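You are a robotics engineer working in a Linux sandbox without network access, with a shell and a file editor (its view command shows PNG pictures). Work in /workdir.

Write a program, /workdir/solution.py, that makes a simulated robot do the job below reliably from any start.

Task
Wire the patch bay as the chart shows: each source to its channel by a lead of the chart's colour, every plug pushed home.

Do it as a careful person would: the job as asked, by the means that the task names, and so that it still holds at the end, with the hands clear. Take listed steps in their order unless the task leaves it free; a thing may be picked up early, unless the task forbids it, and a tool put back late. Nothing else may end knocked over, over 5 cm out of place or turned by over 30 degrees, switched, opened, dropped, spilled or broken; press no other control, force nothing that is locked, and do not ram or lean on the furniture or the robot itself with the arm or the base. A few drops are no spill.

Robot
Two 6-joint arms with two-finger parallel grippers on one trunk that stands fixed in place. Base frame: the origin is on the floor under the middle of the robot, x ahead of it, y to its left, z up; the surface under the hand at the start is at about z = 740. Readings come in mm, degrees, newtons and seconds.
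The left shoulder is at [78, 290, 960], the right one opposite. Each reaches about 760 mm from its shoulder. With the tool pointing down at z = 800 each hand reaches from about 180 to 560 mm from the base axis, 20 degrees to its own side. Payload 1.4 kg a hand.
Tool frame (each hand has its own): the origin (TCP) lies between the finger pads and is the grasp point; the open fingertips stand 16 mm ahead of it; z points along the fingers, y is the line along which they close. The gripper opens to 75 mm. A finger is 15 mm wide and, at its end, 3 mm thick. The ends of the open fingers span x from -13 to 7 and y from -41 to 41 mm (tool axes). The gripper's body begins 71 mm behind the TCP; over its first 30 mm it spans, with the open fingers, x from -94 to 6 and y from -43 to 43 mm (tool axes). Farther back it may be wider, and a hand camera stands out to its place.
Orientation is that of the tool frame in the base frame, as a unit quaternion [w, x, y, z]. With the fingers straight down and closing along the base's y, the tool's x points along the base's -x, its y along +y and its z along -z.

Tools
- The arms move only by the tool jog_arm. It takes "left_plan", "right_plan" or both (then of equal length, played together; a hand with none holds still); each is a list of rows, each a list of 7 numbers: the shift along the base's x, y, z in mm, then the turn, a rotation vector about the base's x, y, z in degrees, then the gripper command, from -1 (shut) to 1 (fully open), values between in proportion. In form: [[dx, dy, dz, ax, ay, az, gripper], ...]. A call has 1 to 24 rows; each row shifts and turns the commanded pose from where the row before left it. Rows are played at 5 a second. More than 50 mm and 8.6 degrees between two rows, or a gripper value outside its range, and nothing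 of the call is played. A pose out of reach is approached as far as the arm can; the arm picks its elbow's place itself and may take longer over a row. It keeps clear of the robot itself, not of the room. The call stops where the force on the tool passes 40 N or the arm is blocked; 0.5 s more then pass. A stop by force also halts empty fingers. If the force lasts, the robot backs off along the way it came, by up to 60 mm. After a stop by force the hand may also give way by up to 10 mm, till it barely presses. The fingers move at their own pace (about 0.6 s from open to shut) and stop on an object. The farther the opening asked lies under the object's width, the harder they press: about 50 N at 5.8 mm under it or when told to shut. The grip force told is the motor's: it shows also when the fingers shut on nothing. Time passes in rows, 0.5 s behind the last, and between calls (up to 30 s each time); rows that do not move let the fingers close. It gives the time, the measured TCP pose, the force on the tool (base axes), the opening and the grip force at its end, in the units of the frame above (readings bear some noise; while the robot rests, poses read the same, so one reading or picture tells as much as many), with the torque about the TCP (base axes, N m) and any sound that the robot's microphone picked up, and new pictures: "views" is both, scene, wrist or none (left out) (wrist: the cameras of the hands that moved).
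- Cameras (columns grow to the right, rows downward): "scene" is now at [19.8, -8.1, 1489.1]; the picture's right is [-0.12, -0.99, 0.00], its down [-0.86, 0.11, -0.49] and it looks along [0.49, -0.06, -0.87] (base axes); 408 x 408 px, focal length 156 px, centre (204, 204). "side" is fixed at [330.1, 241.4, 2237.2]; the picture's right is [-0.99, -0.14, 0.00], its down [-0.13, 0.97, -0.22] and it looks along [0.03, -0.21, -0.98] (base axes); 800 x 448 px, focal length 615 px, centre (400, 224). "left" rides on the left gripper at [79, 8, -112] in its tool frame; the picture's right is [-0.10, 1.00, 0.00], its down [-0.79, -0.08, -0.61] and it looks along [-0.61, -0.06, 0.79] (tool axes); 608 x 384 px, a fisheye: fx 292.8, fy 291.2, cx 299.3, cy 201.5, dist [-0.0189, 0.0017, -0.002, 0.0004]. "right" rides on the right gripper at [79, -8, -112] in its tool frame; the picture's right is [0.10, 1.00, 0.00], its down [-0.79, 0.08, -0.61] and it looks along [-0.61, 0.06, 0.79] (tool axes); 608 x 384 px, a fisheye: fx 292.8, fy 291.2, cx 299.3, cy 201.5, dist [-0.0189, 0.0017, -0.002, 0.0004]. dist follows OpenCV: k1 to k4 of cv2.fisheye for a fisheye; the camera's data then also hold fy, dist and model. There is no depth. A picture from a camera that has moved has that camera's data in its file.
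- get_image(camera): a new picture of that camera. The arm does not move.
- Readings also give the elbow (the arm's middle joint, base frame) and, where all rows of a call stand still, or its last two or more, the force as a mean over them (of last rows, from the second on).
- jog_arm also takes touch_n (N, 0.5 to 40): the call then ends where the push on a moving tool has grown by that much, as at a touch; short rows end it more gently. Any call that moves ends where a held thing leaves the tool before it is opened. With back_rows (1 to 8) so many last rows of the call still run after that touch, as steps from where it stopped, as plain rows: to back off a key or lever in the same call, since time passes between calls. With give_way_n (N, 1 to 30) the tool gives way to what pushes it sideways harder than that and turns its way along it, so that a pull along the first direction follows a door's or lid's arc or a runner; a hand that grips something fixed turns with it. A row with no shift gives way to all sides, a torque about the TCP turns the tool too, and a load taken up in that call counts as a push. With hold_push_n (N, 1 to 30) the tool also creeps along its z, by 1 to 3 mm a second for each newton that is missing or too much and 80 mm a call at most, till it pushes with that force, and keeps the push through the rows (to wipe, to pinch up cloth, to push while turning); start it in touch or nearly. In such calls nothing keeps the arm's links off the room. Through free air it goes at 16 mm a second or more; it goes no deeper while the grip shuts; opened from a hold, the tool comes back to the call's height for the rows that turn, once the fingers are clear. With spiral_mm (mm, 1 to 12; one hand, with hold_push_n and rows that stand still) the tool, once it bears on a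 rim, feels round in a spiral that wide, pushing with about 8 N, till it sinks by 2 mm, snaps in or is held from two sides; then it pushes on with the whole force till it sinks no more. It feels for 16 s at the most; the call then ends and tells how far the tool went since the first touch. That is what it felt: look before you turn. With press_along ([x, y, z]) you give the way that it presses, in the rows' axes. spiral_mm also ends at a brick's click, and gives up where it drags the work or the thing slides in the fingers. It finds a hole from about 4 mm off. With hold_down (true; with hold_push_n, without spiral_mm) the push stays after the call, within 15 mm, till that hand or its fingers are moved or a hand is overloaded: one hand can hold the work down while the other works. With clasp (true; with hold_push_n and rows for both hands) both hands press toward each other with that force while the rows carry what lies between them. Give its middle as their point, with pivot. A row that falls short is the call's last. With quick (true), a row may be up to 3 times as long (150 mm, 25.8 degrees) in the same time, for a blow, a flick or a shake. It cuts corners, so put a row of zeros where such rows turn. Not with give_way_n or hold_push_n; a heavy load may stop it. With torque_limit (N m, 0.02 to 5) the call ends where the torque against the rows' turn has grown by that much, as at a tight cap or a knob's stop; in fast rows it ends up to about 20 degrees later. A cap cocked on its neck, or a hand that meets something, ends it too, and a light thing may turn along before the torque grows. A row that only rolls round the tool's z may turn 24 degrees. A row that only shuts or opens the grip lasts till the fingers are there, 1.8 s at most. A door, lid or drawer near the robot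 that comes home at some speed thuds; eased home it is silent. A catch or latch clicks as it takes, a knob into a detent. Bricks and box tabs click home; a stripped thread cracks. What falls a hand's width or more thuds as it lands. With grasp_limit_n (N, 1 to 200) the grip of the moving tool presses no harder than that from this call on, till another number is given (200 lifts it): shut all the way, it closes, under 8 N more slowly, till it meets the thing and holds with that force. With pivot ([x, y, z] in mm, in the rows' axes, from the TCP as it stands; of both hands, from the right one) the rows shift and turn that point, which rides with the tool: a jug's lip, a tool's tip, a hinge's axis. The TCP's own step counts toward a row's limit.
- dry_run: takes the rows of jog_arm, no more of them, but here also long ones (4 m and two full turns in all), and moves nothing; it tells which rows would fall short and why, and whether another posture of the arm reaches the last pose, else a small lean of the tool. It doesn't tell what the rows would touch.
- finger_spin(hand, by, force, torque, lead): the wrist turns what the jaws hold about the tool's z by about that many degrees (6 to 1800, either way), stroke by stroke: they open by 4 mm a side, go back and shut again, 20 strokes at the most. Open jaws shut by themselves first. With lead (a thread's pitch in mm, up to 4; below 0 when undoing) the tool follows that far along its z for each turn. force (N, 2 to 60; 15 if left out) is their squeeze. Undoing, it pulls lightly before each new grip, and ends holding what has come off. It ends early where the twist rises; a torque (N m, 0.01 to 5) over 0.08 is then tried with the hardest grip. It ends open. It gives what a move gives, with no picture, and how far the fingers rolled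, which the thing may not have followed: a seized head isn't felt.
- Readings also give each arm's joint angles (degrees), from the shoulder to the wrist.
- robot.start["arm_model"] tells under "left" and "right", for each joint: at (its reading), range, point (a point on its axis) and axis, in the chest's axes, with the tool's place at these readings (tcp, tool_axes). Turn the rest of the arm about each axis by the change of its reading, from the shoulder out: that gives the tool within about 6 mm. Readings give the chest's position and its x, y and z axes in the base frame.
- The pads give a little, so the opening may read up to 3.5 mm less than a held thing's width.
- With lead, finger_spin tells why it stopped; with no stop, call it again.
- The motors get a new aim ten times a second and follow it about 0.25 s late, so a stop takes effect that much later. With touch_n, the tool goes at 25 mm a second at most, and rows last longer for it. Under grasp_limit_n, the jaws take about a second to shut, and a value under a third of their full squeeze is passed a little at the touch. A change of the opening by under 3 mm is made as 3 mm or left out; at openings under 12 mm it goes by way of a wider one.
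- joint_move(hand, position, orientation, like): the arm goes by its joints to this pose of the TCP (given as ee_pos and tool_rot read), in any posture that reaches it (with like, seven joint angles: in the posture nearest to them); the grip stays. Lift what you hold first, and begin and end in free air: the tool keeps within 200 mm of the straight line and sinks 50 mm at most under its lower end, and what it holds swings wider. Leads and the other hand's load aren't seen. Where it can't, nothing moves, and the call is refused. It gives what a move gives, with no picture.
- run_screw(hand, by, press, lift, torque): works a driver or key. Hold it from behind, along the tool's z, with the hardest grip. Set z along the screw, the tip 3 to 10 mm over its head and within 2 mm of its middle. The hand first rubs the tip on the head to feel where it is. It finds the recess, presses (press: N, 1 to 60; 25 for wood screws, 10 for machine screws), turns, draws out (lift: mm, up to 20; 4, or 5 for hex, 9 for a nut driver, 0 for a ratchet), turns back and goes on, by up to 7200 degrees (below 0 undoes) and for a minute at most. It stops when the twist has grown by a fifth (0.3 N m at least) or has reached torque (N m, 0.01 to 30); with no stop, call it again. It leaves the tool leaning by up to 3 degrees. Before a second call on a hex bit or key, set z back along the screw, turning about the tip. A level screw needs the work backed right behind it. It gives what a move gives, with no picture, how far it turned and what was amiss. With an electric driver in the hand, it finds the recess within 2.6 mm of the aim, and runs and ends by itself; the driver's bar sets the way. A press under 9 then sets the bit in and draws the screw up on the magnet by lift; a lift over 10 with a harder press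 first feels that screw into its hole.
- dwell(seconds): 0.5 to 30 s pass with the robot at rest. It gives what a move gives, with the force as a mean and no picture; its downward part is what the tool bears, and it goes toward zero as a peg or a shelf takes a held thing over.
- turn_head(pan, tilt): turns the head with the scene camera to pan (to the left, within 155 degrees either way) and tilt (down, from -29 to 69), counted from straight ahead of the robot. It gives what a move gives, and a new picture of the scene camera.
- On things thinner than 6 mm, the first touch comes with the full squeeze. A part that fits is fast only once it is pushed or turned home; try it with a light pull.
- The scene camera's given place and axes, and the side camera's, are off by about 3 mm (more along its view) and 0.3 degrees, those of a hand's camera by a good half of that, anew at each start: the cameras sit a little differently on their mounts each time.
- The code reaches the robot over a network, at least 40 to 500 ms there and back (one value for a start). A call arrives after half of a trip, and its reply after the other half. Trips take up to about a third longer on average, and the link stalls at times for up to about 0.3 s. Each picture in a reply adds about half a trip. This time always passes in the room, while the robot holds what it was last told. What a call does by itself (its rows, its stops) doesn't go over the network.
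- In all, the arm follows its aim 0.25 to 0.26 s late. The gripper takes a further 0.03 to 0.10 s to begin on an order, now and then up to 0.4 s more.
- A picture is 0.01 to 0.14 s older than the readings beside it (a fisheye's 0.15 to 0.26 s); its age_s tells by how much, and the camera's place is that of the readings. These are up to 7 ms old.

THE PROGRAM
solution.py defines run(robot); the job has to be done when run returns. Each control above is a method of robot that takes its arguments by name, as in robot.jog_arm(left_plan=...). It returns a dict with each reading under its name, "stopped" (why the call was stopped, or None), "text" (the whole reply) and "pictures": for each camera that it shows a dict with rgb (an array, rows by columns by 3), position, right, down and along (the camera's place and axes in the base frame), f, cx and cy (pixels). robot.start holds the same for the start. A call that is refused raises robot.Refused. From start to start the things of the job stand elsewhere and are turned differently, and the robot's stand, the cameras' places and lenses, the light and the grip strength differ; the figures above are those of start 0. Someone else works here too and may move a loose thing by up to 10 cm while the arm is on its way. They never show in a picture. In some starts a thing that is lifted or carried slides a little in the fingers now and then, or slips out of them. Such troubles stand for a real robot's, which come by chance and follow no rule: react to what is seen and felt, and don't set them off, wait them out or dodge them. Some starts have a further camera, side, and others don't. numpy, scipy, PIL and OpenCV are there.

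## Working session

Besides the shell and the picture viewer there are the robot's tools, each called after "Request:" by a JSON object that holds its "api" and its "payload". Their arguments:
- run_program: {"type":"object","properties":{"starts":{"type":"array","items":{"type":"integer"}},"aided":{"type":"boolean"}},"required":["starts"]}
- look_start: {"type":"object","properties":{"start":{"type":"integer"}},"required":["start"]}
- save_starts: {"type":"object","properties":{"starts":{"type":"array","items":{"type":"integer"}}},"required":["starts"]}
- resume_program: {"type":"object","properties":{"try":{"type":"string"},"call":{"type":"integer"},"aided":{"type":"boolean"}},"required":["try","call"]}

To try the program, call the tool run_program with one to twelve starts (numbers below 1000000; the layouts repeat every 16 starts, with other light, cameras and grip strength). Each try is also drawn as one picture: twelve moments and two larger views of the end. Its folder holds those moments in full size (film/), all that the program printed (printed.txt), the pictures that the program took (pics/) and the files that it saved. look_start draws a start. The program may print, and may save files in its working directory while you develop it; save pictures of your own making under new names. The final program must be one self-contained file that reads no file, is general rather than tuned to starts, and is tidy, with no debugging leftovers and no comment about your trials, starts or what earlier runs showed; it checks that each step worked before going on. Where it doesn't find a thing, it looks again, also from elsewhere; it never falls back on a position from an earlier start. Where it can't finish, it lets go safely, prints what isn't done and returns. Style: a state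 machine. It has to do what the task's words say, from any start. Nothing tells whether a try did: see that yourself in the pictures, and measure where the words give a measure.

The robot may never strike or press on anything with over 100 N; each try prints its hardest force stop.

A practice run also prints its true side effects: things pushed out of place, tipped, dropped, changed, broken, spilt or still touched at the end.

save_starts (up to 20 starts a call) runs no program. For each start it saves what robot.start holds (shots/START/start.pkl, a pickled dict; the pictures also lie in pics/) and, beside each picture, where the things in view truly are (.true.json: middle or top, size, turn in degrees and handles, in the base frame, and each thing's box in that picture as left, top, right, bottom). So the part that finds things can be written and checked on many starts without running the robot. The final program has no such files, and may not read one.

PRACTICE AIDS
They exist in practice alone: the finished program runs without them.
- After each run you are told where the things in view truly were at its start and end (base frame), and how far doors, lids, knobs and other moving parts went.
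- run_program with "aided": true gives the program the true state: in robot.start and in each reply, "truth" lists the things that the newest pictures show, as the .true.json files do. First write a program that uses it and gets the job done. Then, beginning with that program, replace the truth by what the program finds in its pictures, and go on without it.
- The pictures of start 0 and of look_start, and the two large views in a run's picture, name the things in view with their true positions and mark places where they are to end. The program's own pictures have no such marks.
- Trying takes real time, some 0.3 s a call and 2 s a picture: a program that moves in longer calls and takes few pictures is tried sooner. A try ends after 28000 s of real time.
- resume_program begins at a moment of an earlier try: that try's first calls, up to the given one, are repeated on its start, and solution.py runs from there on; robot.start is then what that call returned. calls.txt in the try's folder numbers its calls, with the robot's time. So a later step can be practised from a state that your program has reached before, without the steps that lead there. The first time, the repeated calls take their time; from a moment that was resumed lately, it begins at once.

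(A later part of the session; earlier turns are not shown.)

View /workdir/work/a.png

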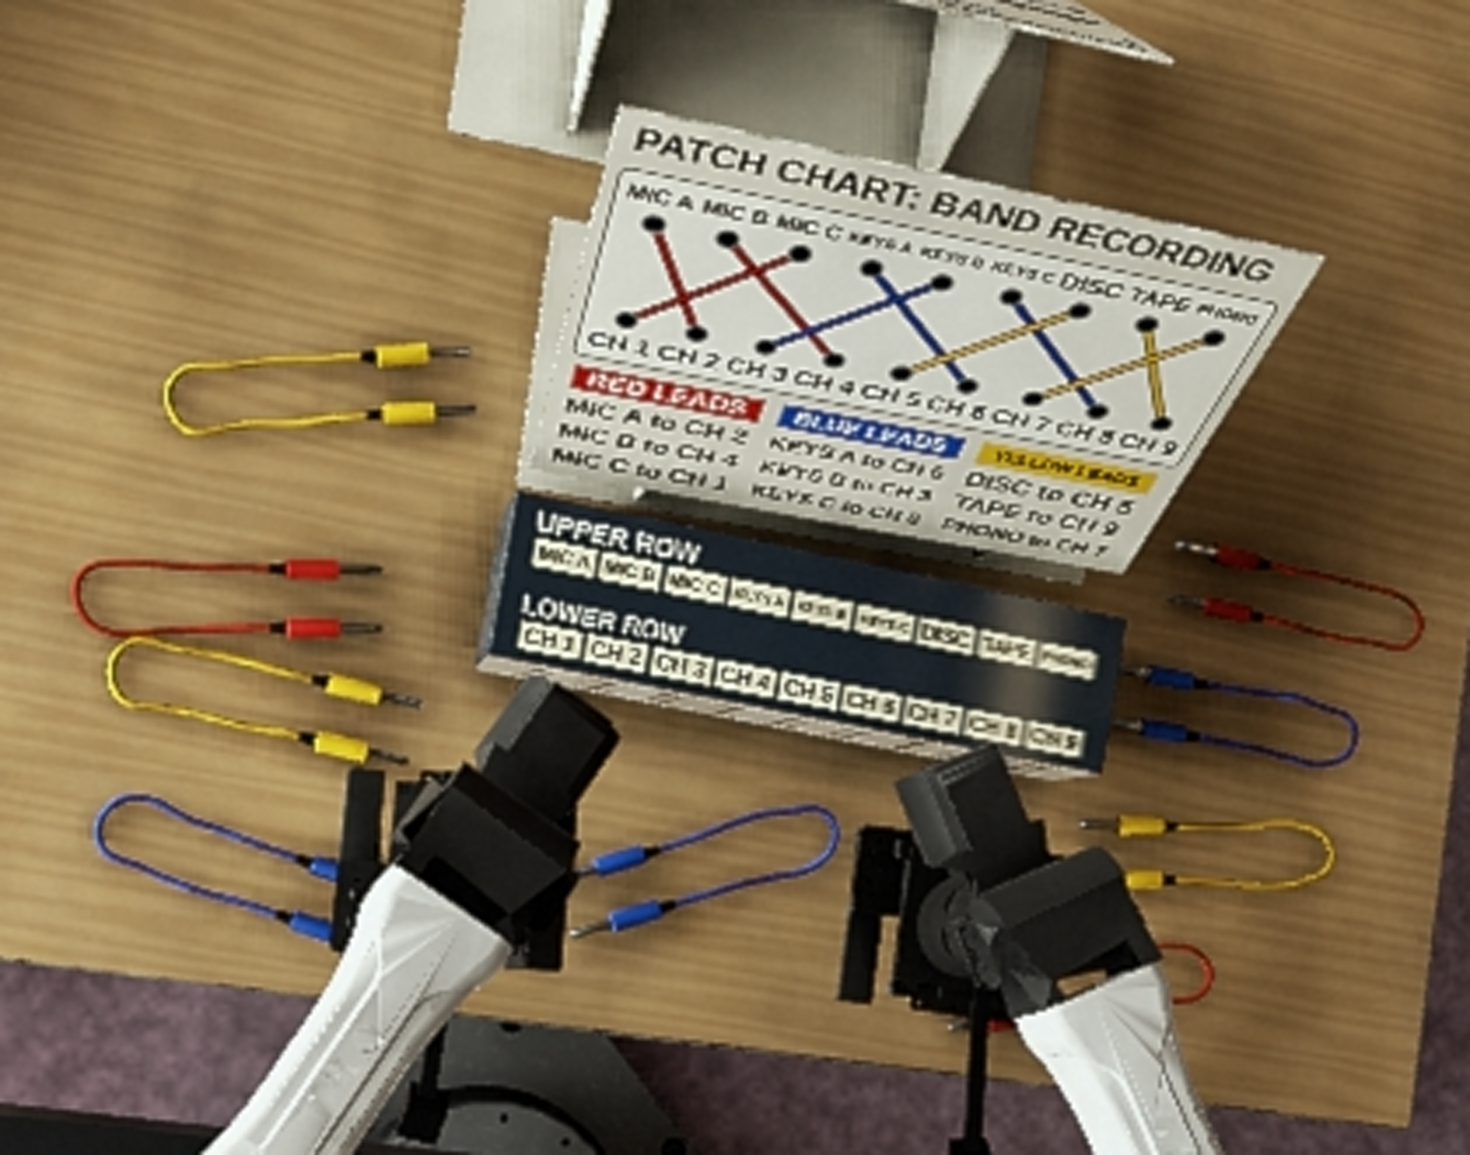

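View /workdir/work/b.png

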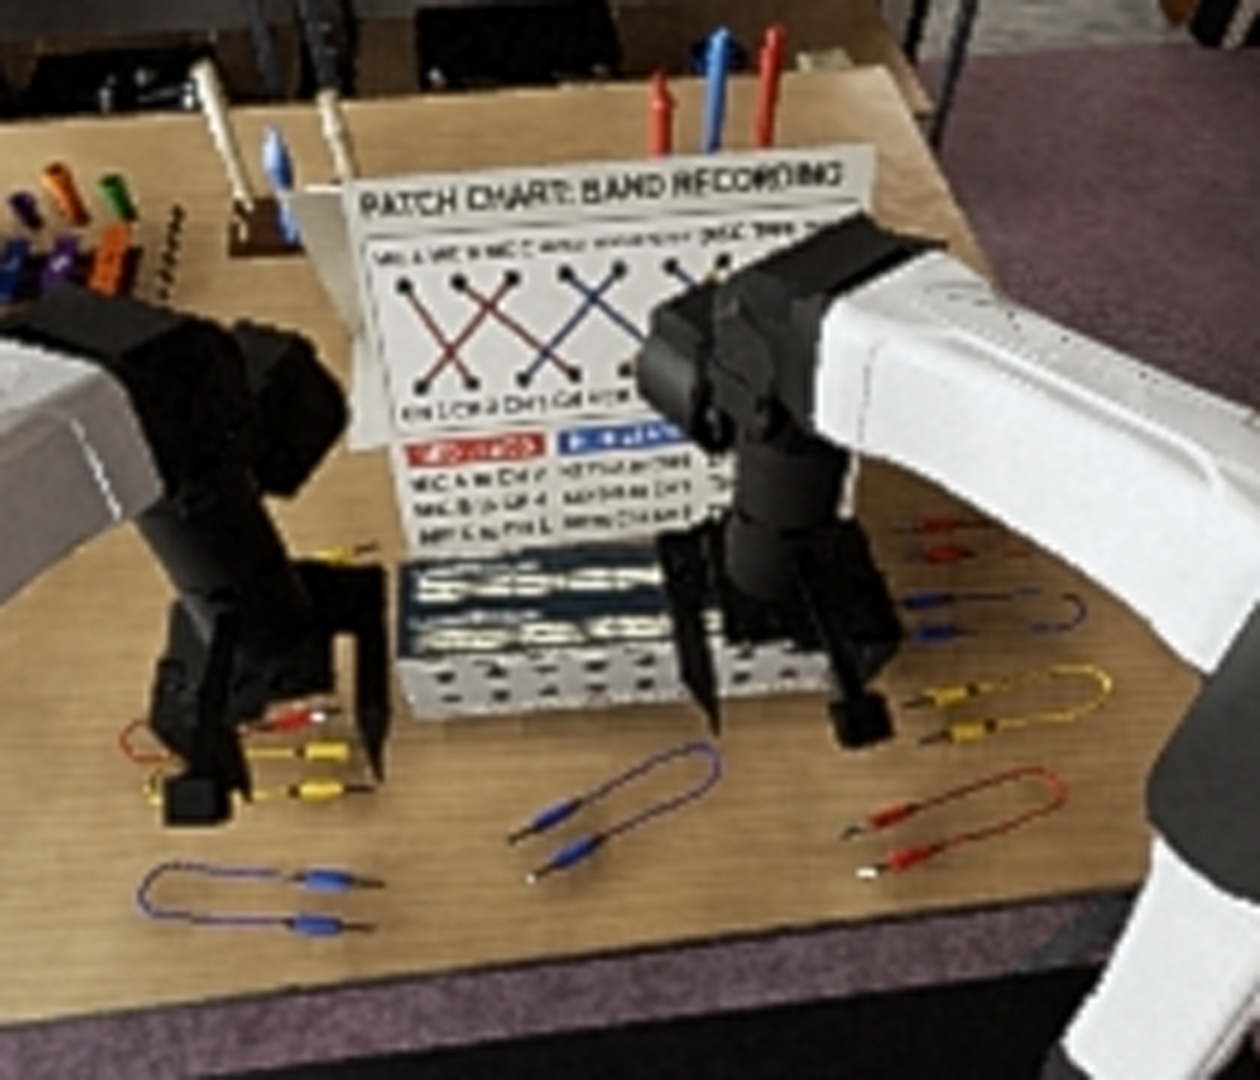

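View /workdir/work/c.png

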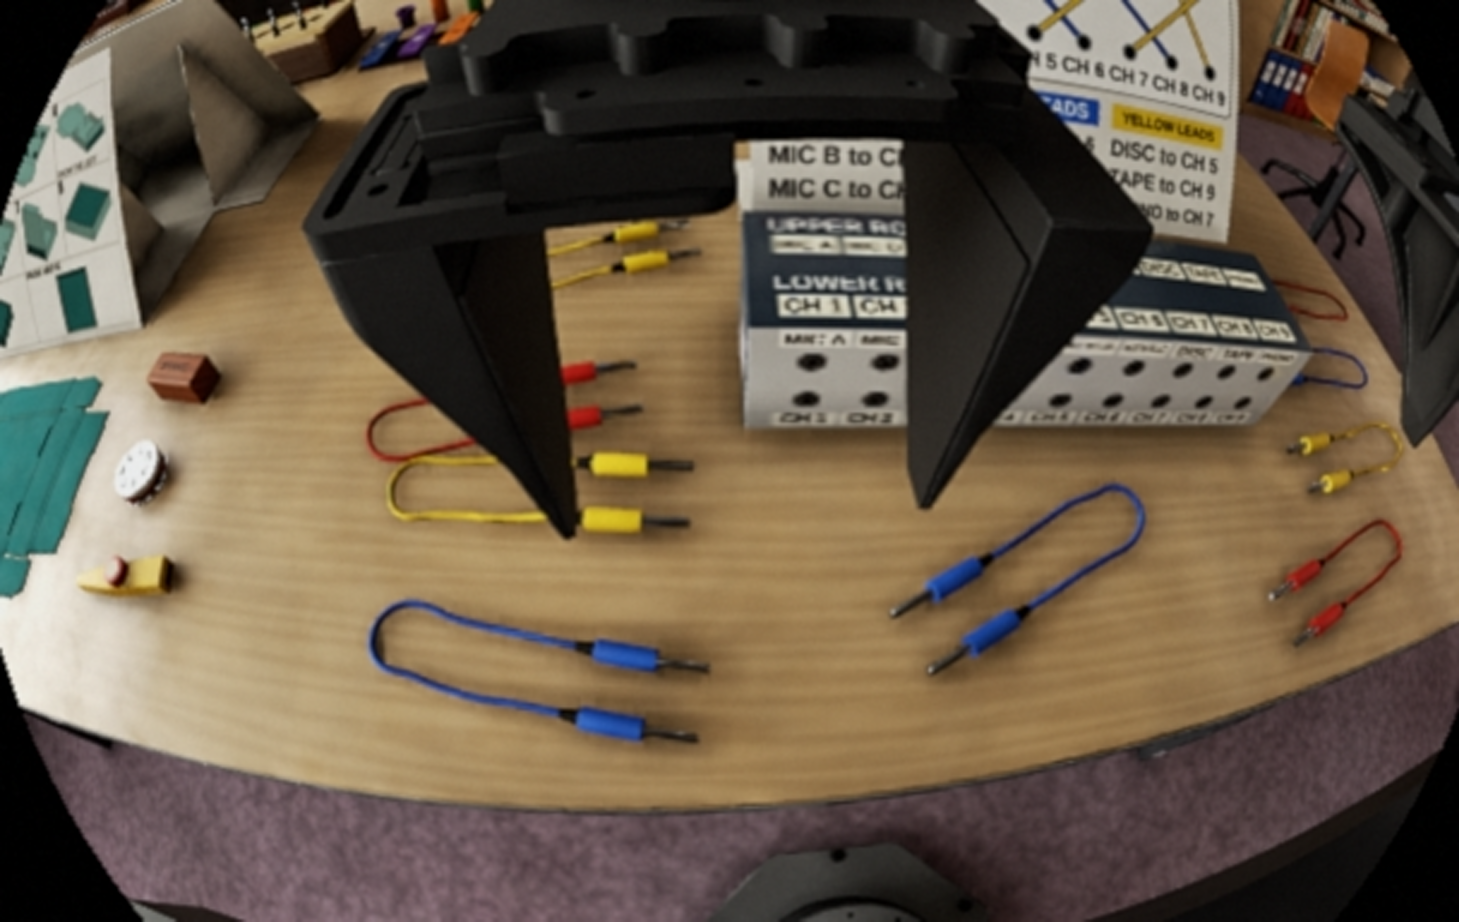

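```bash
cd /workdir; cat > work/geo.py <<'E'
import numpy as np, cv2, pickle, json
def project(p, X):
    X=np.asarray(X,float); d=X-np.asarray(p['position'])
    x=d@np.asarray(p['right']); y=d@np.asarray(p['down']); z=d@np.asarray(p['along'])
    if p.get('model')=='fisheye':
        r=np.hypot(x,y); th=np.arctan2(r,z); k=p['dist']; t2=th*th
        td=th*(1+t2*(k[0]+t2*(k[1]+t2*(k[2]+t2*k[3])))); s=td/np.maximum(r,1e-9)
        return np.stack([p['cx']+p['f']*x*s,p['cy']+p['fy']*y*s],-1)
    z=np.where(z>1,z,np.nan)
    return np.stack([p['cx']+p['f']*x/z,p['cy']+p.get('fy',p['f'])*y/z],-1)
def ortho(p,z,x0,x1,y0,y1,res=1.0):
    xs=np.arange(x1,x0,-res); ys=np.arange(y1,y0,-res)
    X,Y=np.meshgrid(xs,ys,indexing='ij')
    uv=np.nan_to_num(project(p,np.stack([X,Y,np.full_like(X,z)],-1)),nan=-1).astype(np.float32)
    return cv2.remap(p['rgb'],uv[...,0],uv[...,1],cv2.INTER_CUBIC)
def load(s): return pickle.load(open(f'/workdir/shots/{s}/start.pkl','rb'))
def save(n,rgb): cv2.imwrite(n,rgb[...,::-1])
E
python3 -c "
import sys; sys.path.insert(0,'work')
from geo import *
for g in range(4):
    ims=[]
    for s in range(g*4,g*4+4):
        d=load(s); im=ortho(d['pictures']['side'],747,150,1000,-700,700,1.6).copy()
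        cv2.putText(im,str(s),(10,30),0,1,(255,255,0),2); ims.append(im)
    save(f'work/o{g}.png',np.vstack([np.hstack(ims[:2]),np.hstack(ims[2:])]))
for s in range(16):
    d=load(s); print(s,d['left_ee_pos'],d['right_ee_pos'],d.get('head pan, tilt'),d['chest position'],d['pictures']['side']['position'], d['pictures']['side']['f'])
"
```

```text
0 [299.0, 144.8, 999.0] [304.6, -131.6, 999.6] [-7.1, 60.4] [0.1, -0.1, 959.8] [ 330.1  241.4 2237.2] 615.4
1 [263.7, 73.4, 999.4] [284.0, -173.0, 998.1] [-5.1, 62.7] [0.0, 0.1, 960.1] [ 404.4 -396.7 1836.2] 424.7
2 [285.1, 426.5, 996.1] [280.6, -180.0, 998.7] None [-0.0, 0.1, 960.0] [ 555.2    2.6 1950.1] 558.6
3 [289.3, 163.7, 999.5] [274.3, -453.8, 997.0] None [-0.1, -0.3, 960.0] [ 165.3   76.5 1859.9] 590.7
4 [279.3, 431.9, 996.7] [315.9, -235.8, 998.6] None [-0.1, 0.0, 960.1] [ 169.8  -17.9 1940.9] 527.6
5 [340.5, 248.1, 999.0] [266.5, -41.6, 999.5] None [-0.3, -0.1, 960.0] [ 164.1  313.9 1860. ] 526.2
6 [296.6, 407.7, 998.5] [219.5, -511.2, 997.6] None [-0.2, 0.1, 959.9] [ 306.7 -221.6 1946.1] 498.7
7 [256.6, 467.4, 996.7] [300.3, -140.0, 998.4] None [-0.1, 0.2, 960.0] [  14.6  -22.  2202.8] 615.4
8 [258.1, 95.0, 998.7] [284.4, -171.9, 998.1] [-7.1, 62.6] [0.1, 0.0, 960.1] [ 432.8 -402.2 1836.7] 409.2
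9 [300.4, 395.0, 998.9] [204.7, -518.5, 999.3] None [-0.2, 0.1, 960.0] [ 158.6 -278.6 1936.6] 527.3
10 [320.8, 230.9, 998.9] [285.3, -432.9, 1024.2] None [0.0, -0.1, 959.9] [ 231.1   20.  1894.1] 592.4
11 [300.8, 396.7, 997.4] [321.6, -227.3, 998.6] None [-0.0, 0.1, 960.0] [ 393.9  261.1 2311.5] 615.4
12 [256.1, 89.3, 1000.3] [305.7, -133.5, 998.8] None [0.0, -0.1, 960.2] [ -32.9 -785.9 1425.3] 595.5
13 [295.3, 153.6, 999.3] [272.9, -447.8, 996.0] None [0.1, -0.1, 960.1] [ -550.9 -2669.5  1470.4] 615.4
14 [290.6, 416.4, 996.3] [283.8, -173.3, 998.2] [-12.8, 60.5] [-0.0, 0.0, 959.9] [ 352.1 -175.8 1972.4] 510.2
15 [300.9, 144.5, 1000.1] [255.2, -91.1, 998.7] None [-0.0, -0.0, 959.9] [ 473.9   77.3 1906.7] 426.8
```

View /workdir/work/o0.png

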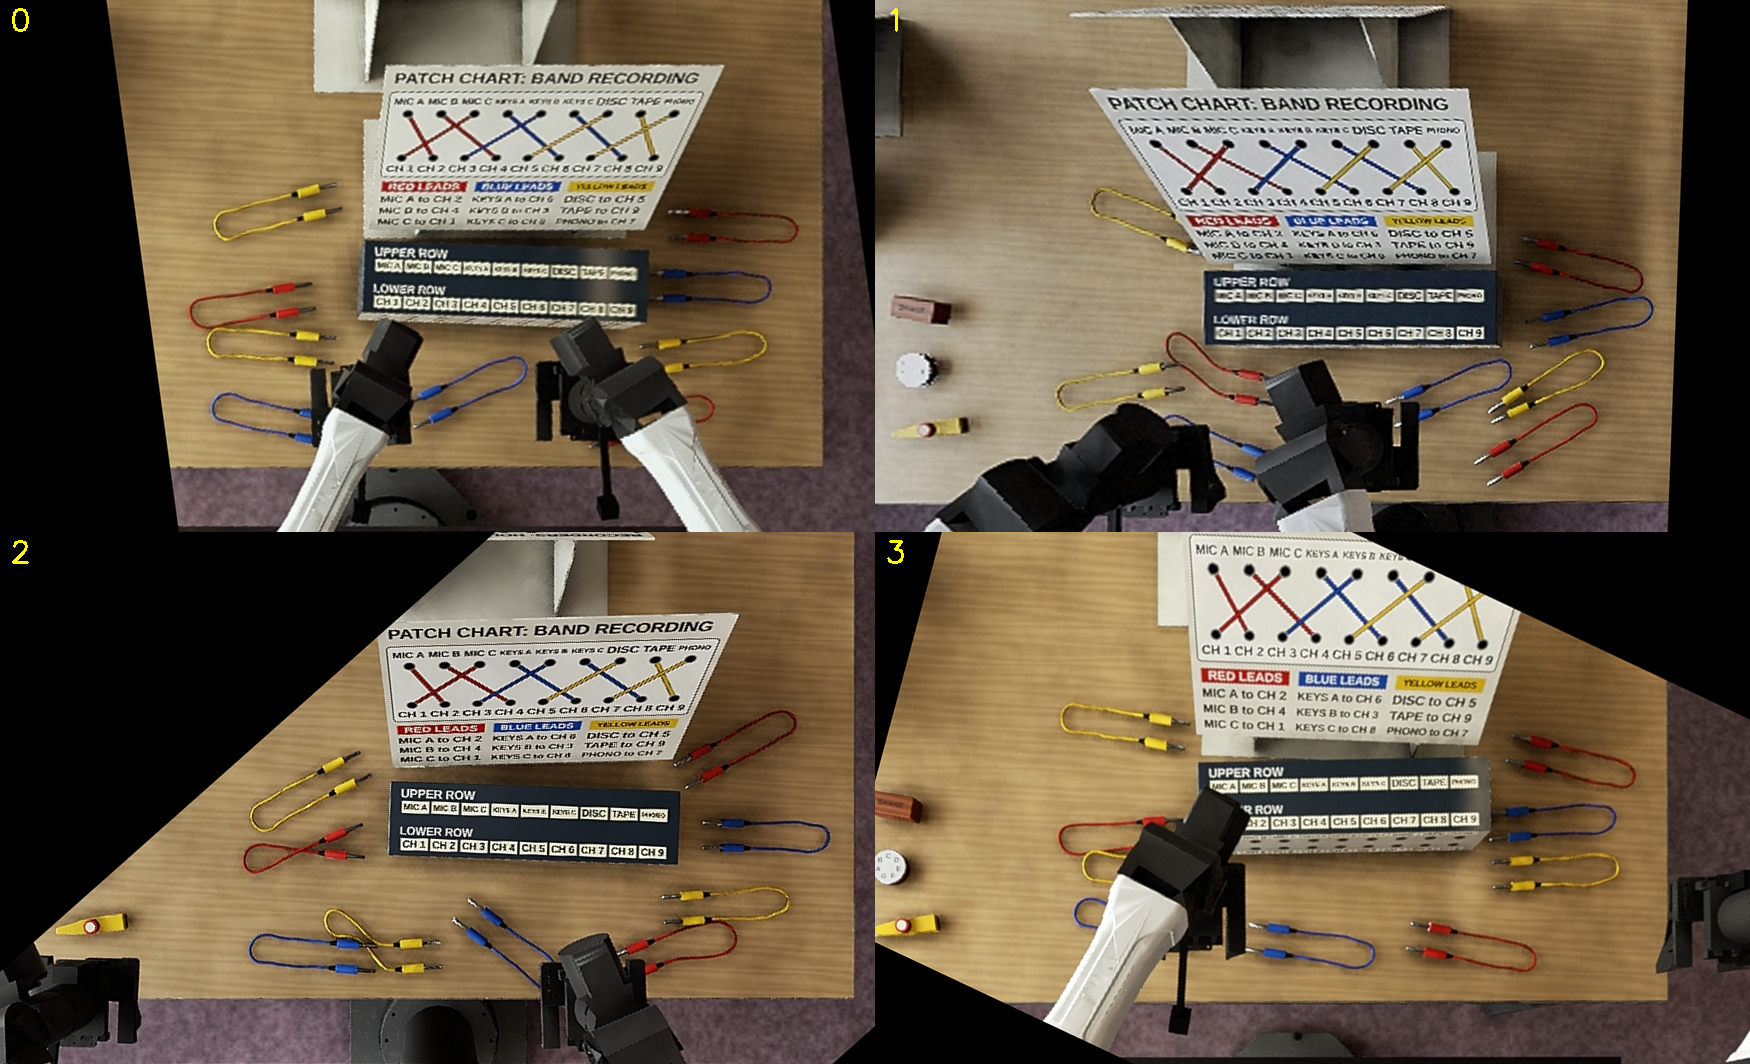

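View /workdir/work/o1.png

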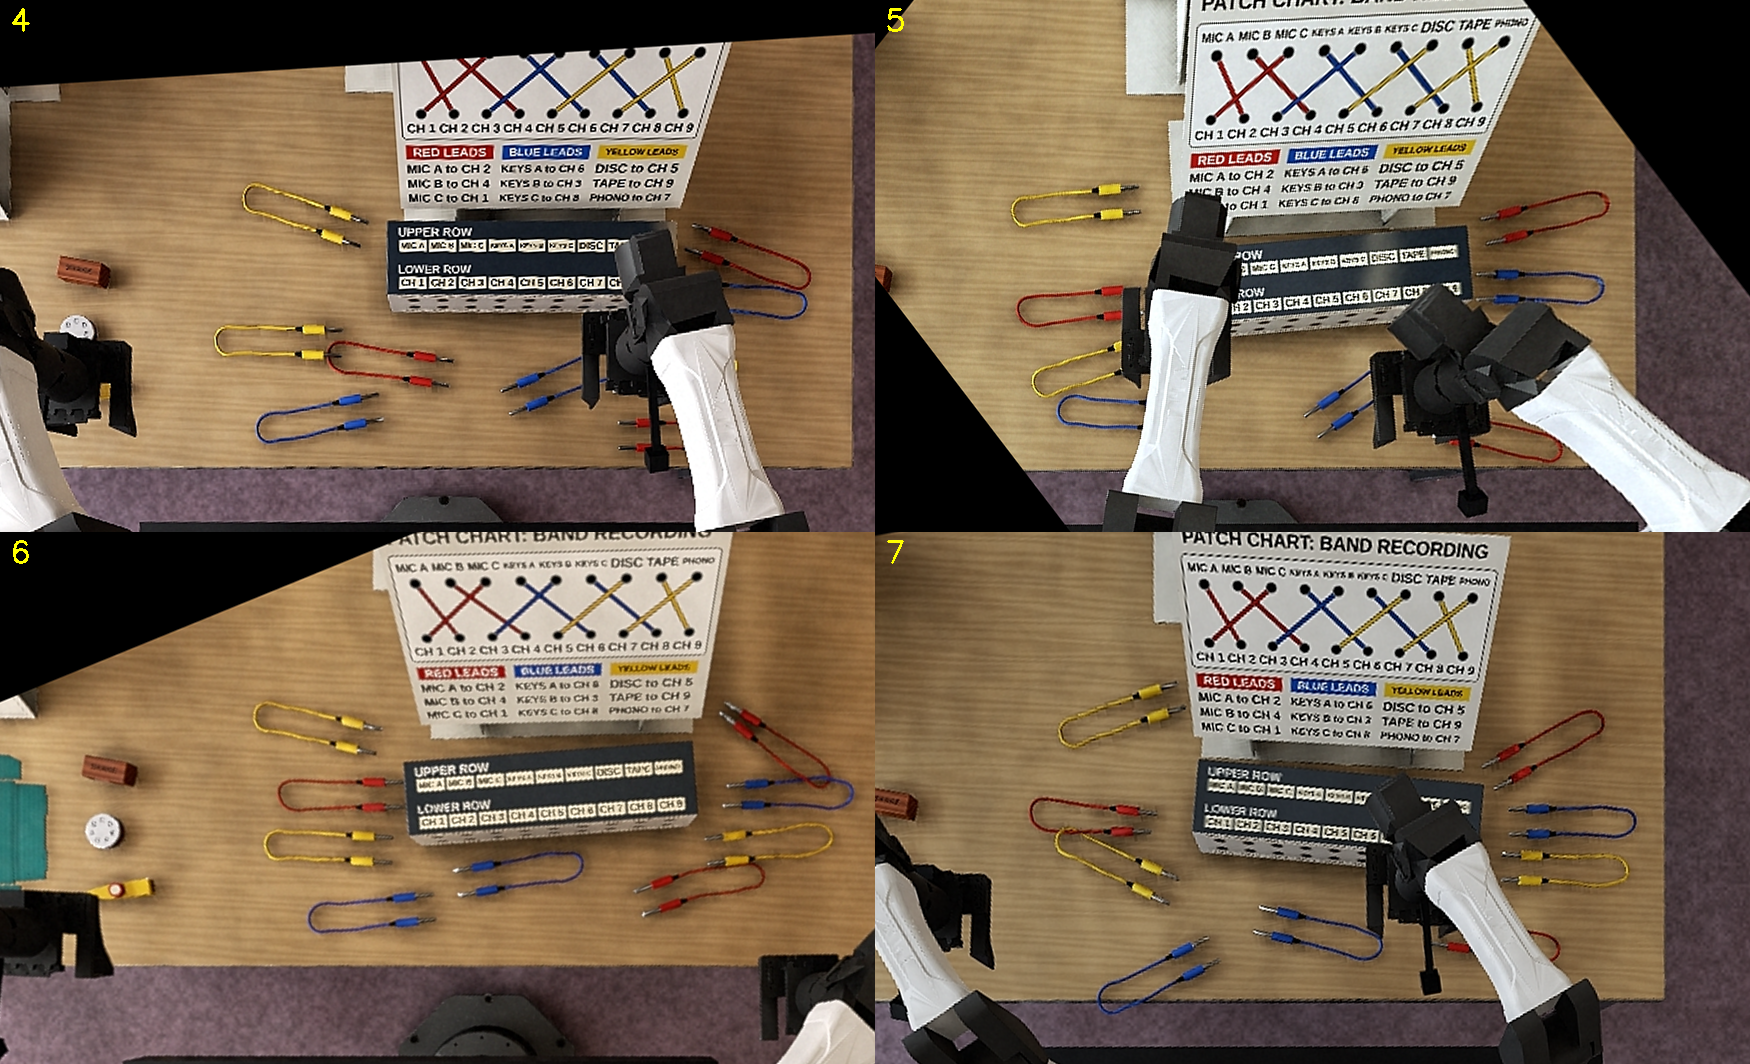

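View /workdir/work/o2.png

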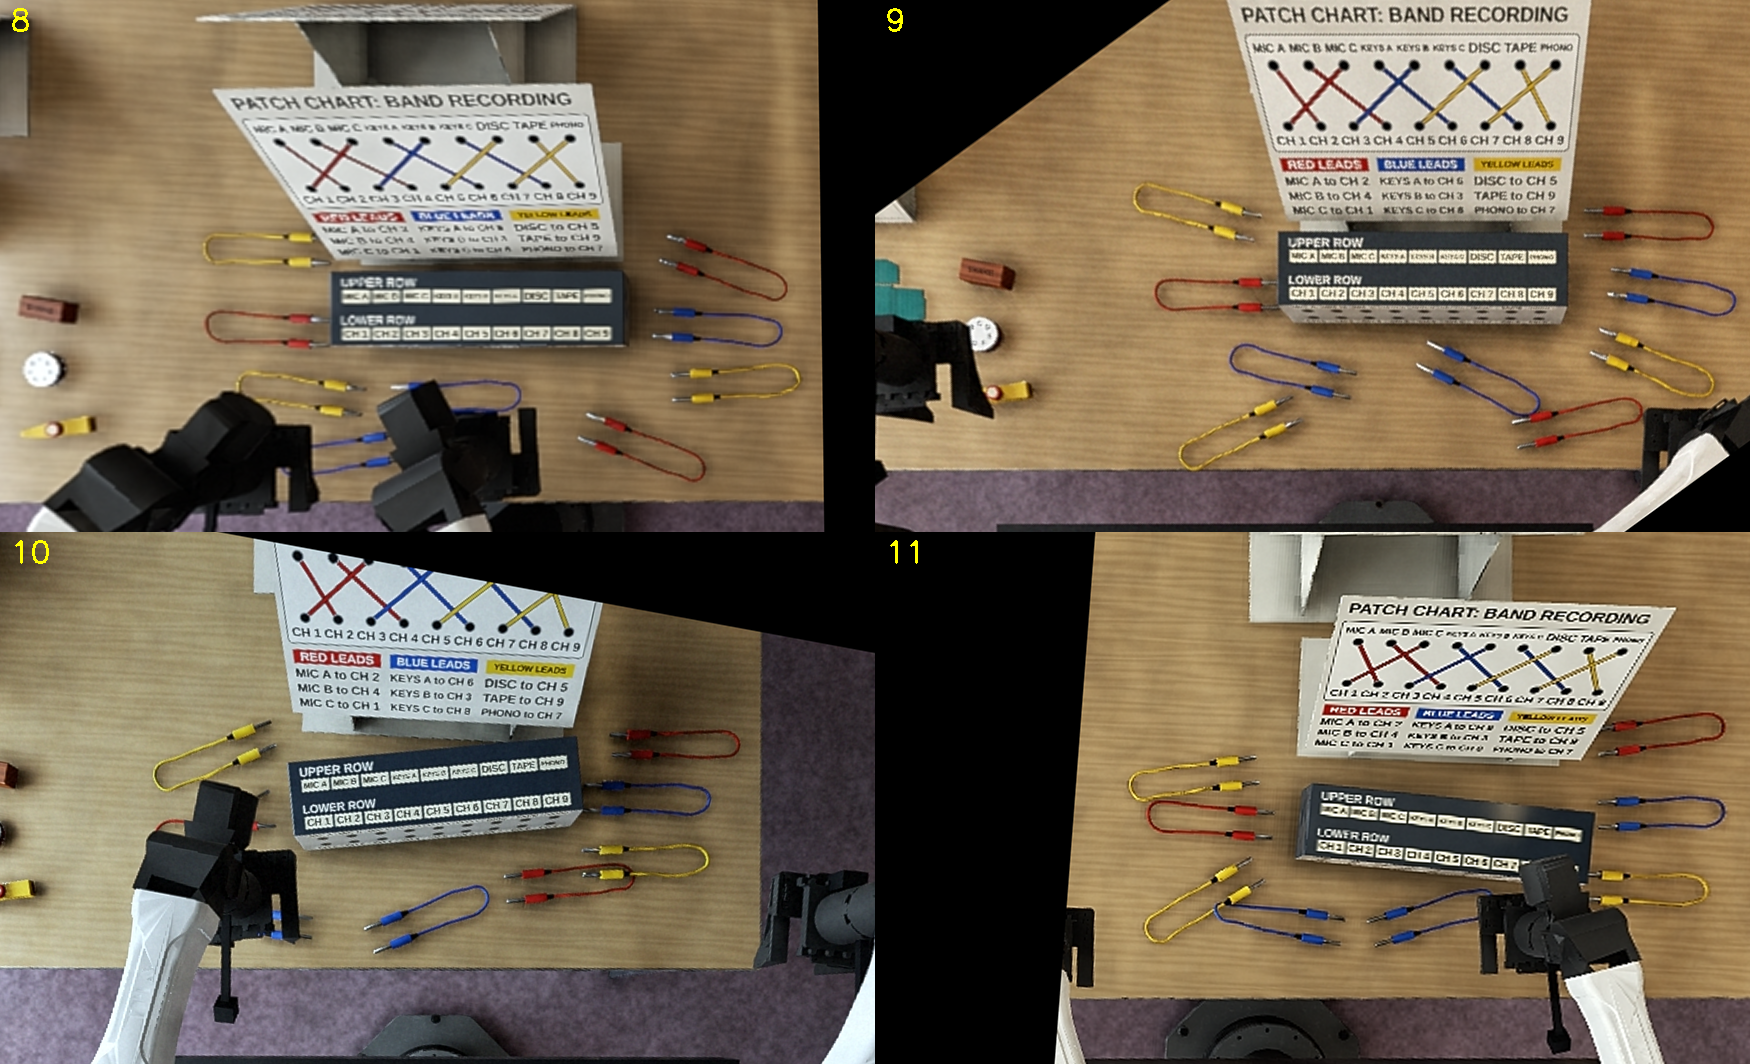

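View /workdir/work/o3.png

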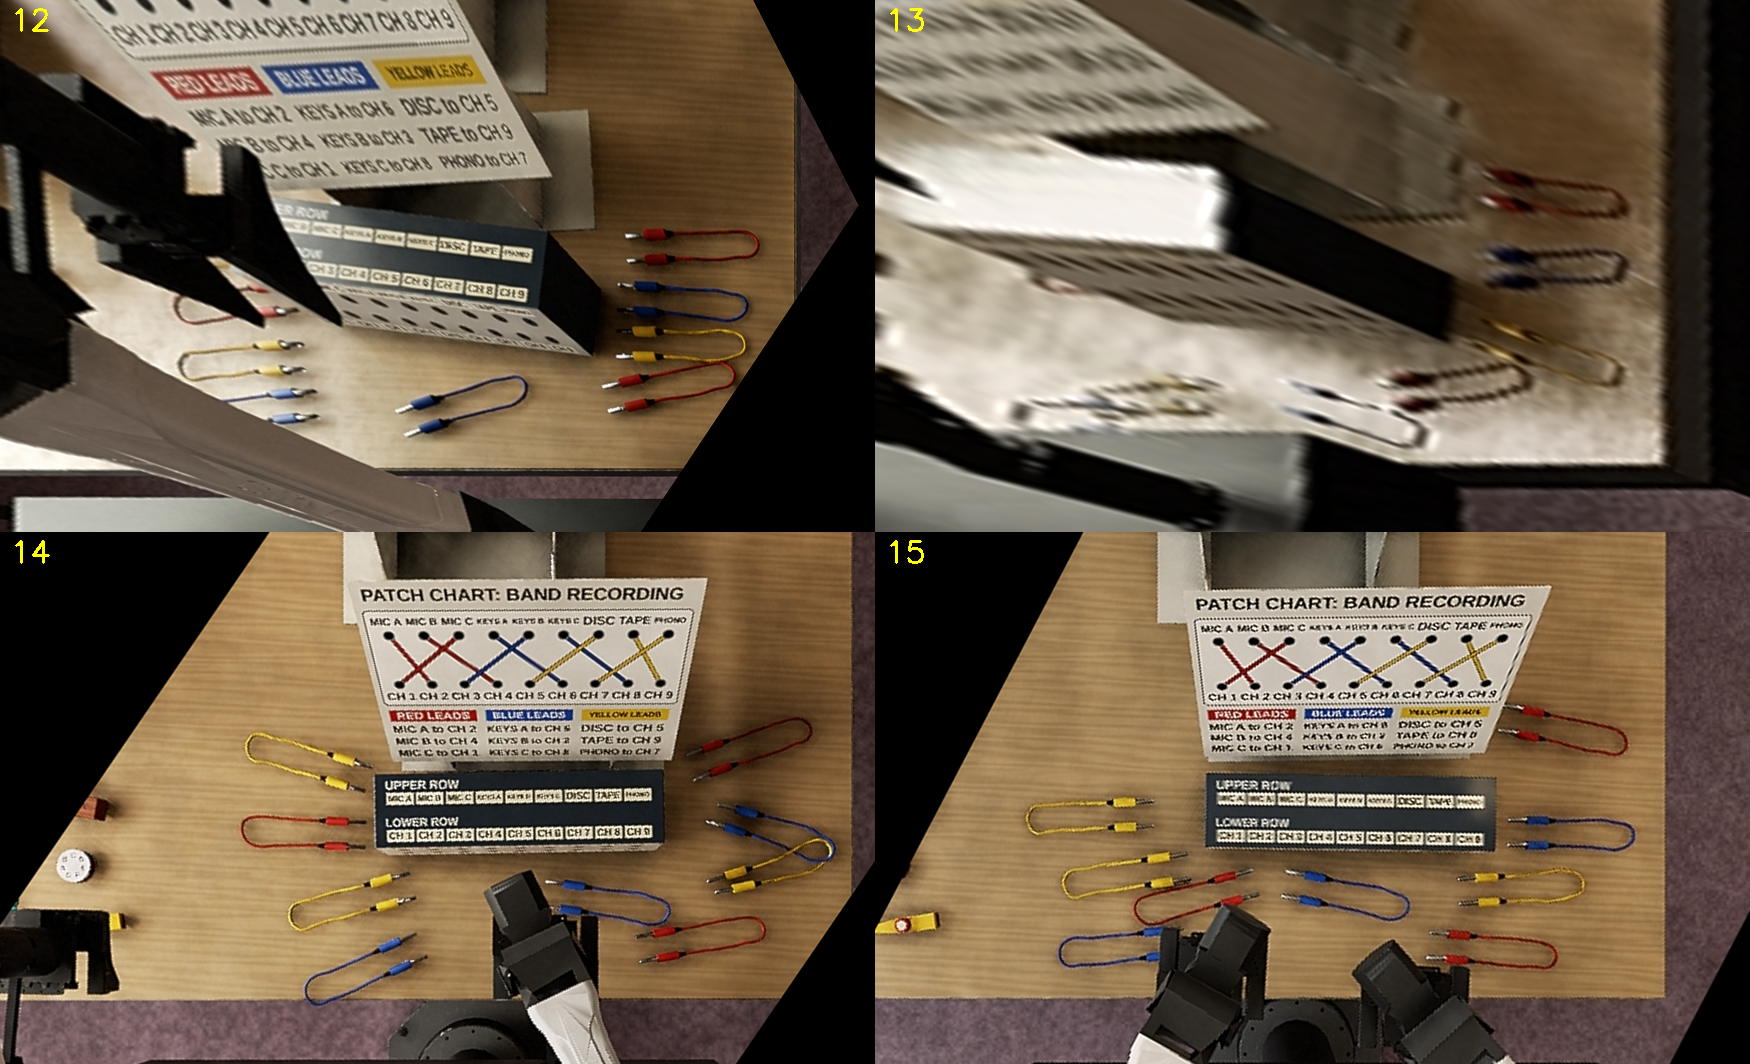

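```bash
cd /workdir; cat > work/kin.py <<'E'
import numpy as np
from scipy.spatial.transform import Rotation as Rot
def rotv(v): return Rot.from_rotvec(v).as_matrix()
def rx(d): return rotv([np.radians(d),0,0])
def ry(d): return rotv([0,np.radians(d),0])
def rz(d): return rotv([0,0,np.radians(d)])
DOWN=np.diag([-1.,1,-1])
def attitude(yaw,tilt,roll=0): return rz(yaw)@rx(roll)@ry(-tilt)@DOWN
J=[0,1,3,4,5,6]
class Kin:
    def __init__(s,start,hand):
        m=start['arm_model'][hand]; C=np.array(start['chest axes']).T; c=np.array(start['chest position'])
        s.at=np.array(m['at'])[J]; s.rng=np.array(m['range'])[J]
        s.pt=np.array(m['point'])[J]@C.T+c; s.ax=np.array(m['axis'])[J]@C.T
        s.ax/=np.linalg.norm(s.ax,axis=1)[:,None]
        s.p0=C@np.array(m['tcp'])+c; u,_,v=np.linalg.svd(C@np.array(m['tool_axes']).T); s.R0=u@v
    def fk(s,q,full=False):
        R=np.eye(3); t=np.zeros(3); P=[];A=[]
        for i in range(6):
            p=R@s.pt[i]+t; a=R@s.ax[i]; P.append(p);A.append(a)
            Q=rotv(a*np.radians(q[i]-s.at[i])); R=Q@R; t=Q@(t-p)+p
        p=R@s.p0+t
        if full: return p,R@s.R0,np.array(P),np.array(A)
        return p,R@s.R0
    def ik(s,p,R,q=None):
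        q=s.at.copy() if q is None else np.array(q,float)
        for it in range(60):
            pp,RR,P,A=s.fk(q,True)
            e=np.r_[p-pp,200*Rot.from_matrix(R@RR.T).as_rotvec()]
            if np.linalg.norm(e)<0.1: break
            Jm=np.vstack([np.cross(A,pp-P).T,200*A.T])
            dq=np.degrees(np.linalg.solve(Jm.T@Jm+25*np.eye(6),Jm.T@e))
            dq*=min(1,20/np.abs(dq).max())
            q=np.clip(q+dq,s.rng[:,0],s.rng[:,1])
        return q,np.linalg.norm(e)
E
python3 -c "
import sys; sys.path.insert(0,'work')
from geo import *; from kin import *
np.set_printoptions(precision=0,suppress=True)
d=load(0); K=Kin(d,'right')
print(K.fk(K.at))
for tilt in (0,15,30,45):
  for y in (-260,-100,60,150):
    print(tilt,y,*K.ik(np.array([460,y,770]),attitude(0,tilt)))
print('far')
for roll in (0,10,20,30):
  for tilt in (0,15,30):
    print(roll,tilt,*K.ik(np.array([660,-400,757]),attitude(90,tilt,roll)),*K.ik(np.array([620,-400,757]),attitude(90,tilt,roll)))
print('yaw')
for yaw in range(-180,181,30):
    print(yaw,*K.ik(np.array([310,-100,757]),attitude(yaw,30,0)),*K.ik(np.array([310,-300,757]),attitude(yaw,30,0)))
import json
for s in range(16):
    T=json.load(open(f'shots/{s}/pics/000_side.true.json'))['things']
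    print(s,[(t['name'][:1],*map(int,t['centre'][:2])) for t in T if 'plug' in t['name']], set(t['name'] for t in T))
"
```

```text
(array([ 305., -131.,  999.]), array([[-1., -0., -0.],
       [-0.,  1.,  0.],
       [ 0.,  0., -1.]]))
0 -260 [ 5. 50. 82. 48. 90.  5.] 0.07316774901391172
0 -100 [24. 60. 63. 57. 90. 24.] 0.001086129487785659
0 60 [39. 80. 23. 76. 90. 39.] 36.46410949029641
0 150 [45. 81. 22. 75. 90. 46.] 91.59119359274281
15 -260 [  6.  38. 103.  24.  91.   6.] 0.00079825787182984
15 -100 [27. 47. 88. 32. 97. 26.] 0.00041860234726011434
15 60 [ 42.  73.  36.  60. 100.  41.] 0.010886636306766572
15 150 [ 48.  80.  23.  66. 101.  47.] 52.10633354480445
30 -260 [  6.  30. 122.  -2.  93.   6.] 0.0015845691475260856
30 -100 [ 29.  38. 106.   9. 104.  26.] 0.026545791377446455
30 60 [ 45.  58.  68.  32. 111.  41.] 0.00888929166720554
30 150 [ 52.  91.   2.  67. 113.  48.] 13.965931822635245
45 -260 [  7.  28. 137. -30.  95.   5.] 0.009333856871303116
45 -100 [ 33.  35. 122. -17. 112.  24.] 0.053289028156988
45 60 [ 49.  52.  86.   9. 122.  39.] 0.0007802616204743649
45 150 [ 55.  70.  49.  31. 125.  45.] 0.01260535488393768
far
0 0 [ -5.  82.  22.  74.  90. -96.] 63.55159884848594 [ -6.  92.   2.  86.  90. -96.] 26.399337894599203
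0 15 [ -9.  77.  32.  69.  75. -99.] 62.112240357753954 [ -10.   89.    6.   86.   75. -100.] 36.768450588608154
0 30 [ -14.   92.    2.   88.   61. -105.] 74.56782373737232 [ -14.   82.   22.   79.   61. -106.] 37.21931400616059
10 0 [ -5.  88.  11.  86.  91. -96.] 94.98225690757859 [ -5.  82.  22.  79.  91. -96.] 47.88648418364224
10 15 [ -9.  82.  23.  78.  77. -99.] 85.74102995775729 [-10.  77.  32.  77.  77. -99.] 58.902352575275444
10 30 [ -13.   78.   32.   77.   63. -102.] 98.61095950419387 [ -14.   92.    2.   88.   63. -104.] 60.30196149657177
20 0 [ -5.  91.   6.  88.  91. -94.] 106.25699003634617 [ -5.  78.  33.  78.  92. -96.] 73.14251726287826
20 15 [ -9.  91.   4.  88.  78. -98.] 107.05234755138451 [ -9.  81.  24.  79.  78. -98.] 78.8937879863999
20 30 [ -12.   82.   23.   79.   64. -101.] 110.66555058767057 [ -13.   77.   33.   78.   65. -101.] 84.4051242529299
30 0 [ -5.  93.   3.  88.  90. -93.] 126.32761978762433 [ -5.  90.   9.  88.  92. -95.] 101.13394076393844
30 15 [ -8.  89.  10.  88.  77. -95.] 134.78639922342944 [ -9.  83.  22.  79.  78. -97.] 110.68676062539915
30 30 [-12.  83.  22.  79.  64. -98.] 135.86012303431565 [ -13.   82.   25.   79.   65. -100.] 116.41419492756108
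yaw
-180 [  35.   41.  103.   61.   73. -118.] 110.12261350801472 [   3.   30.  123.   57.   88. -118.] 212.13054368184822
-150 [ 35.  40. 104.  66.  88. 118.] 236.3344976500046 [  3.  31. 123.  54. 103. 118.] 136.65134351244473
-120 [ 40.  42. 102.  65. 100. 118.] 158.41119284065587 [  8.  28. 128.  44. 113. 118.] 50.05449337890685
-90 [ 44.  40. 106.  56. 111. 118.] 72.29191140192998 [ 10.  22. 137.  27. 119. 102.] 0.0002623460717649835
-60 [ 46.  34. 116.  39. 119. 109.] 0.00018283300979345346 [ 10.  15. 148.   5. 118.  67.] 0.006837347706142331
-30 [ 47.  27. 128.  17. 119.  75.] 0.070833968908319 [  6.  12. 157. -14. 107.  32.] 0.0004958399676907388
0 [ 44.  23. 138.  -3. 110.  40.] 0.002231861855904629 [  0.  11. 160. -21.  90.   0.] 0.0024697224938472553
30 [ 40.  21. 143. -14.  95.   9.] 0.038160484722591016 [ -6.  12. 157. -14.  73. -32.] 0.0012303946039999712
60 [ 35.  21. 142. -11.  78. -22.] 0.023692641441544402 [-10.  15. 148.   5.  62. -67.] 0.0021725791844322594
90 [ 32.  24. 135.   4.  65. -54.] 0.011181448534394635 [ -10.   22.  137.   27.   61. -102.] 0.016138671137971346
120 [ 31.  30. 123.  27.  60. -89.] 0.043712792299967905 [  -8.   28.  128.   44.   67. -118.] 49.86403527687669
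150 [  32.   37.  111.   47.   64. -118.] 14.160881482447609 [  -3.   31.  123.   54.   77. -118.] 136.48029966488687
180 [  35.   41.  103.   61.   73. -118.] 110.12261350801492 [   3.   30.  123.   57.   88. -118.] 212.13054368184817
0 [('r', 540, 241), ('r', 501, 234), ('r', 333, -269), ('r', 294, -278), ('r', 659, -406), ('r', 620, -404), ('b', 335, 197), ('b', 296, 205), ('b', 562, -367), ('b', 522, -366)] {'red patch lead', 'red patch plug', 'blue patch lead', 'blue patch plug'}
1 [('r', 405, 87), ('r', 366, 94), ('r', 284, -295), ('r', 249, -315), ('r', 617, -370), ('r', 578, -360), ('b', 282, 83), ('b', 245, 98), ('b', 499, -378), ('b', 460, -387)] {'red patch lead', 'red patch plug', 'blue patch lead', 'blue patch plug'}
2 [('r', 518, 157), ('r', 483, 156), ('r', 333, -308), ('r', 295, -323), ('r', 644, -409), ('r', 608, -428), ('b', 340, 137), ('b', 300, 140), ('b', 535, -459), ('b', 495, -459)] {'red patch lead', 'red patch plug', 'blue patch lead', 'blue patch plug'}
3 [('r', 540, 247), ('r', 500, 244), ('r', 369, -191), ('r', 330, -184), ('r', 667, -352), ('r', 628, -344), ('b', 382, 218), ('b', 343, 224), ('b', 553, -315), ('b', 514, -318)] {'red patch lead', 'red patch plug', 'blue patch lead', 'blue patch plug'}
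4 [('r', 427, 12), ('r', 387, 19), ('r', 322, -327), ('r', 282, -327), ('r', 627, -444), ('r', 590, -431), ('b', 360, 132), ('b', 321, 124), ('b', 545, -427), ('b', 506, -424)] {'red patch lead', 'red patch plug', 'blue patch lead', 'blue patch plug'}
5 [('r', 538, 315), ('r', 498, 312), ('r', 333, -234), ('r', 294, -226), ('r', 657, -302), ('r', 618, -312), ('b', 356, 245), ('b', 316, 247), ('b', 560, -297), ('b', 520, -297)] {'red patch lead', 'red patch plug', 'blue patch lead', 'blue patch plug'}
6 [('r', 595, 88), ('r', 555, 88), ('r', 433, -354), ('r', 395, -368), ('r', 704, -496), ('r', 684, -486), ('b', 412, 40), ('b', 372, 35), ('b', 593, -505), ('b', 559, -499)] {'red patch lead', 'red patch plug', 'blue patch lead', 'blue patch plug'}
7 [('r', 551, 282), ('r', 518, 291), ('r', 374, -233), ('r', 334, -227), ('r', 639, -308), ('r', 604, -328), ('b', 333, 196), ('b', 297, 179), ('b', 554, -354), ('b', 514, -355)] {'red patch lead', 'red patch plug', 'blue patch lead', 'blue patch plug'}
8 [('r', 495, 209), ('r', 455, 212), ('r', 329, -273), ('r', 292, -259), ('r', 614, -402), ('r', 577, -389), ('b', 307, 92), ('b', 267, 86), ('b', 505, -384), ('b', 465, -381)] {'red patch lead', 'red patch plug', 'blue patch lead', 'blue patch plug'}
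9 [('r', 549, 89), ('r', 509, 90), ('r', 332, -357), ('r', 293, -365), ('r', 663, -473), ('r', 623, -473), ('b', 412, -35), ('b', 373, -25), ('b', 564, -517), ('b', 524, -510)] {'red patch lead', 'red patch plug', 'blue patch lead', 'blue patch plug'}
10 [('r', 567, 307), ('r', 528, 299), ('r', 452, -141), ('r', 413, -146), ('r', 677, -310), ('r', 645, -313), ('b', 384, 240), ('b', 353, 242), ('b', 595, -268), ('b', 555, -268)] {'red patch lead', 'red patch plug', 'blue patch lead', 'blue patch plug'}
11 [('r', 551, 99), ('r', 511, 102), ('r', 354, -376), ('r', 317, -360), ('r', 686, -489), ('r', 647, -494), ('b', 384, -15), ('b', 345, -8), ('b', 566, -493), ('b', 526, -494)] {'red patch lead', 'red patch plug', 'blue patch lead', 'blue patch plug'}
12 [('r', 539, 262), ('r', 499, 259), ('r', 388, -301), ('r', 349, -310), ('r', 623, -339), ('r', 583, -342), ('b', 369, 232), ('b', 329, 228), ('b', 541, -327), ('b', 501, -325)] {'red patch lead', 'red patch plug', 'blue patch lead', 'blue patch plug'}
13 [('r', 544, 243), ('r', 504, 249), ('r', 372, -190), ('r', 334, -199), ('r', 694, -346), ('r', 654, -344), ('b', 333, 261), ('b', 292, 262), ('b', 569, -350), ('b', 529, -354)] {'red patch lead', 'red patch plug', 'blue patch lead', 'blue patch plug'}
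14 [('r', 537, 150), ('r', 497, 151), ('r', 358, -355), ('r', 319, -362), ('r', 655, -432), ('r', 617, -445), ('b', 342, 66), ('b', 306, 50), ('b', 555, -487), ('b', 526, -468)] {'red patch lead', 'red patch plug', 'blue patch lead', 'blue patch plug'}
15 [('r', 449, 132), ('r', 410, 122), ('r', 355, -224), ('r', 315, -220), ('r', 715, -342), ('r', 675, -334), ('b', 360, 245), ('b', 321, 240), ('b', 538, -350), ('b', 498, -349)] {'red patch lead', 'red patch plug', 'blue patch lead', 'blue patch plug'}
```

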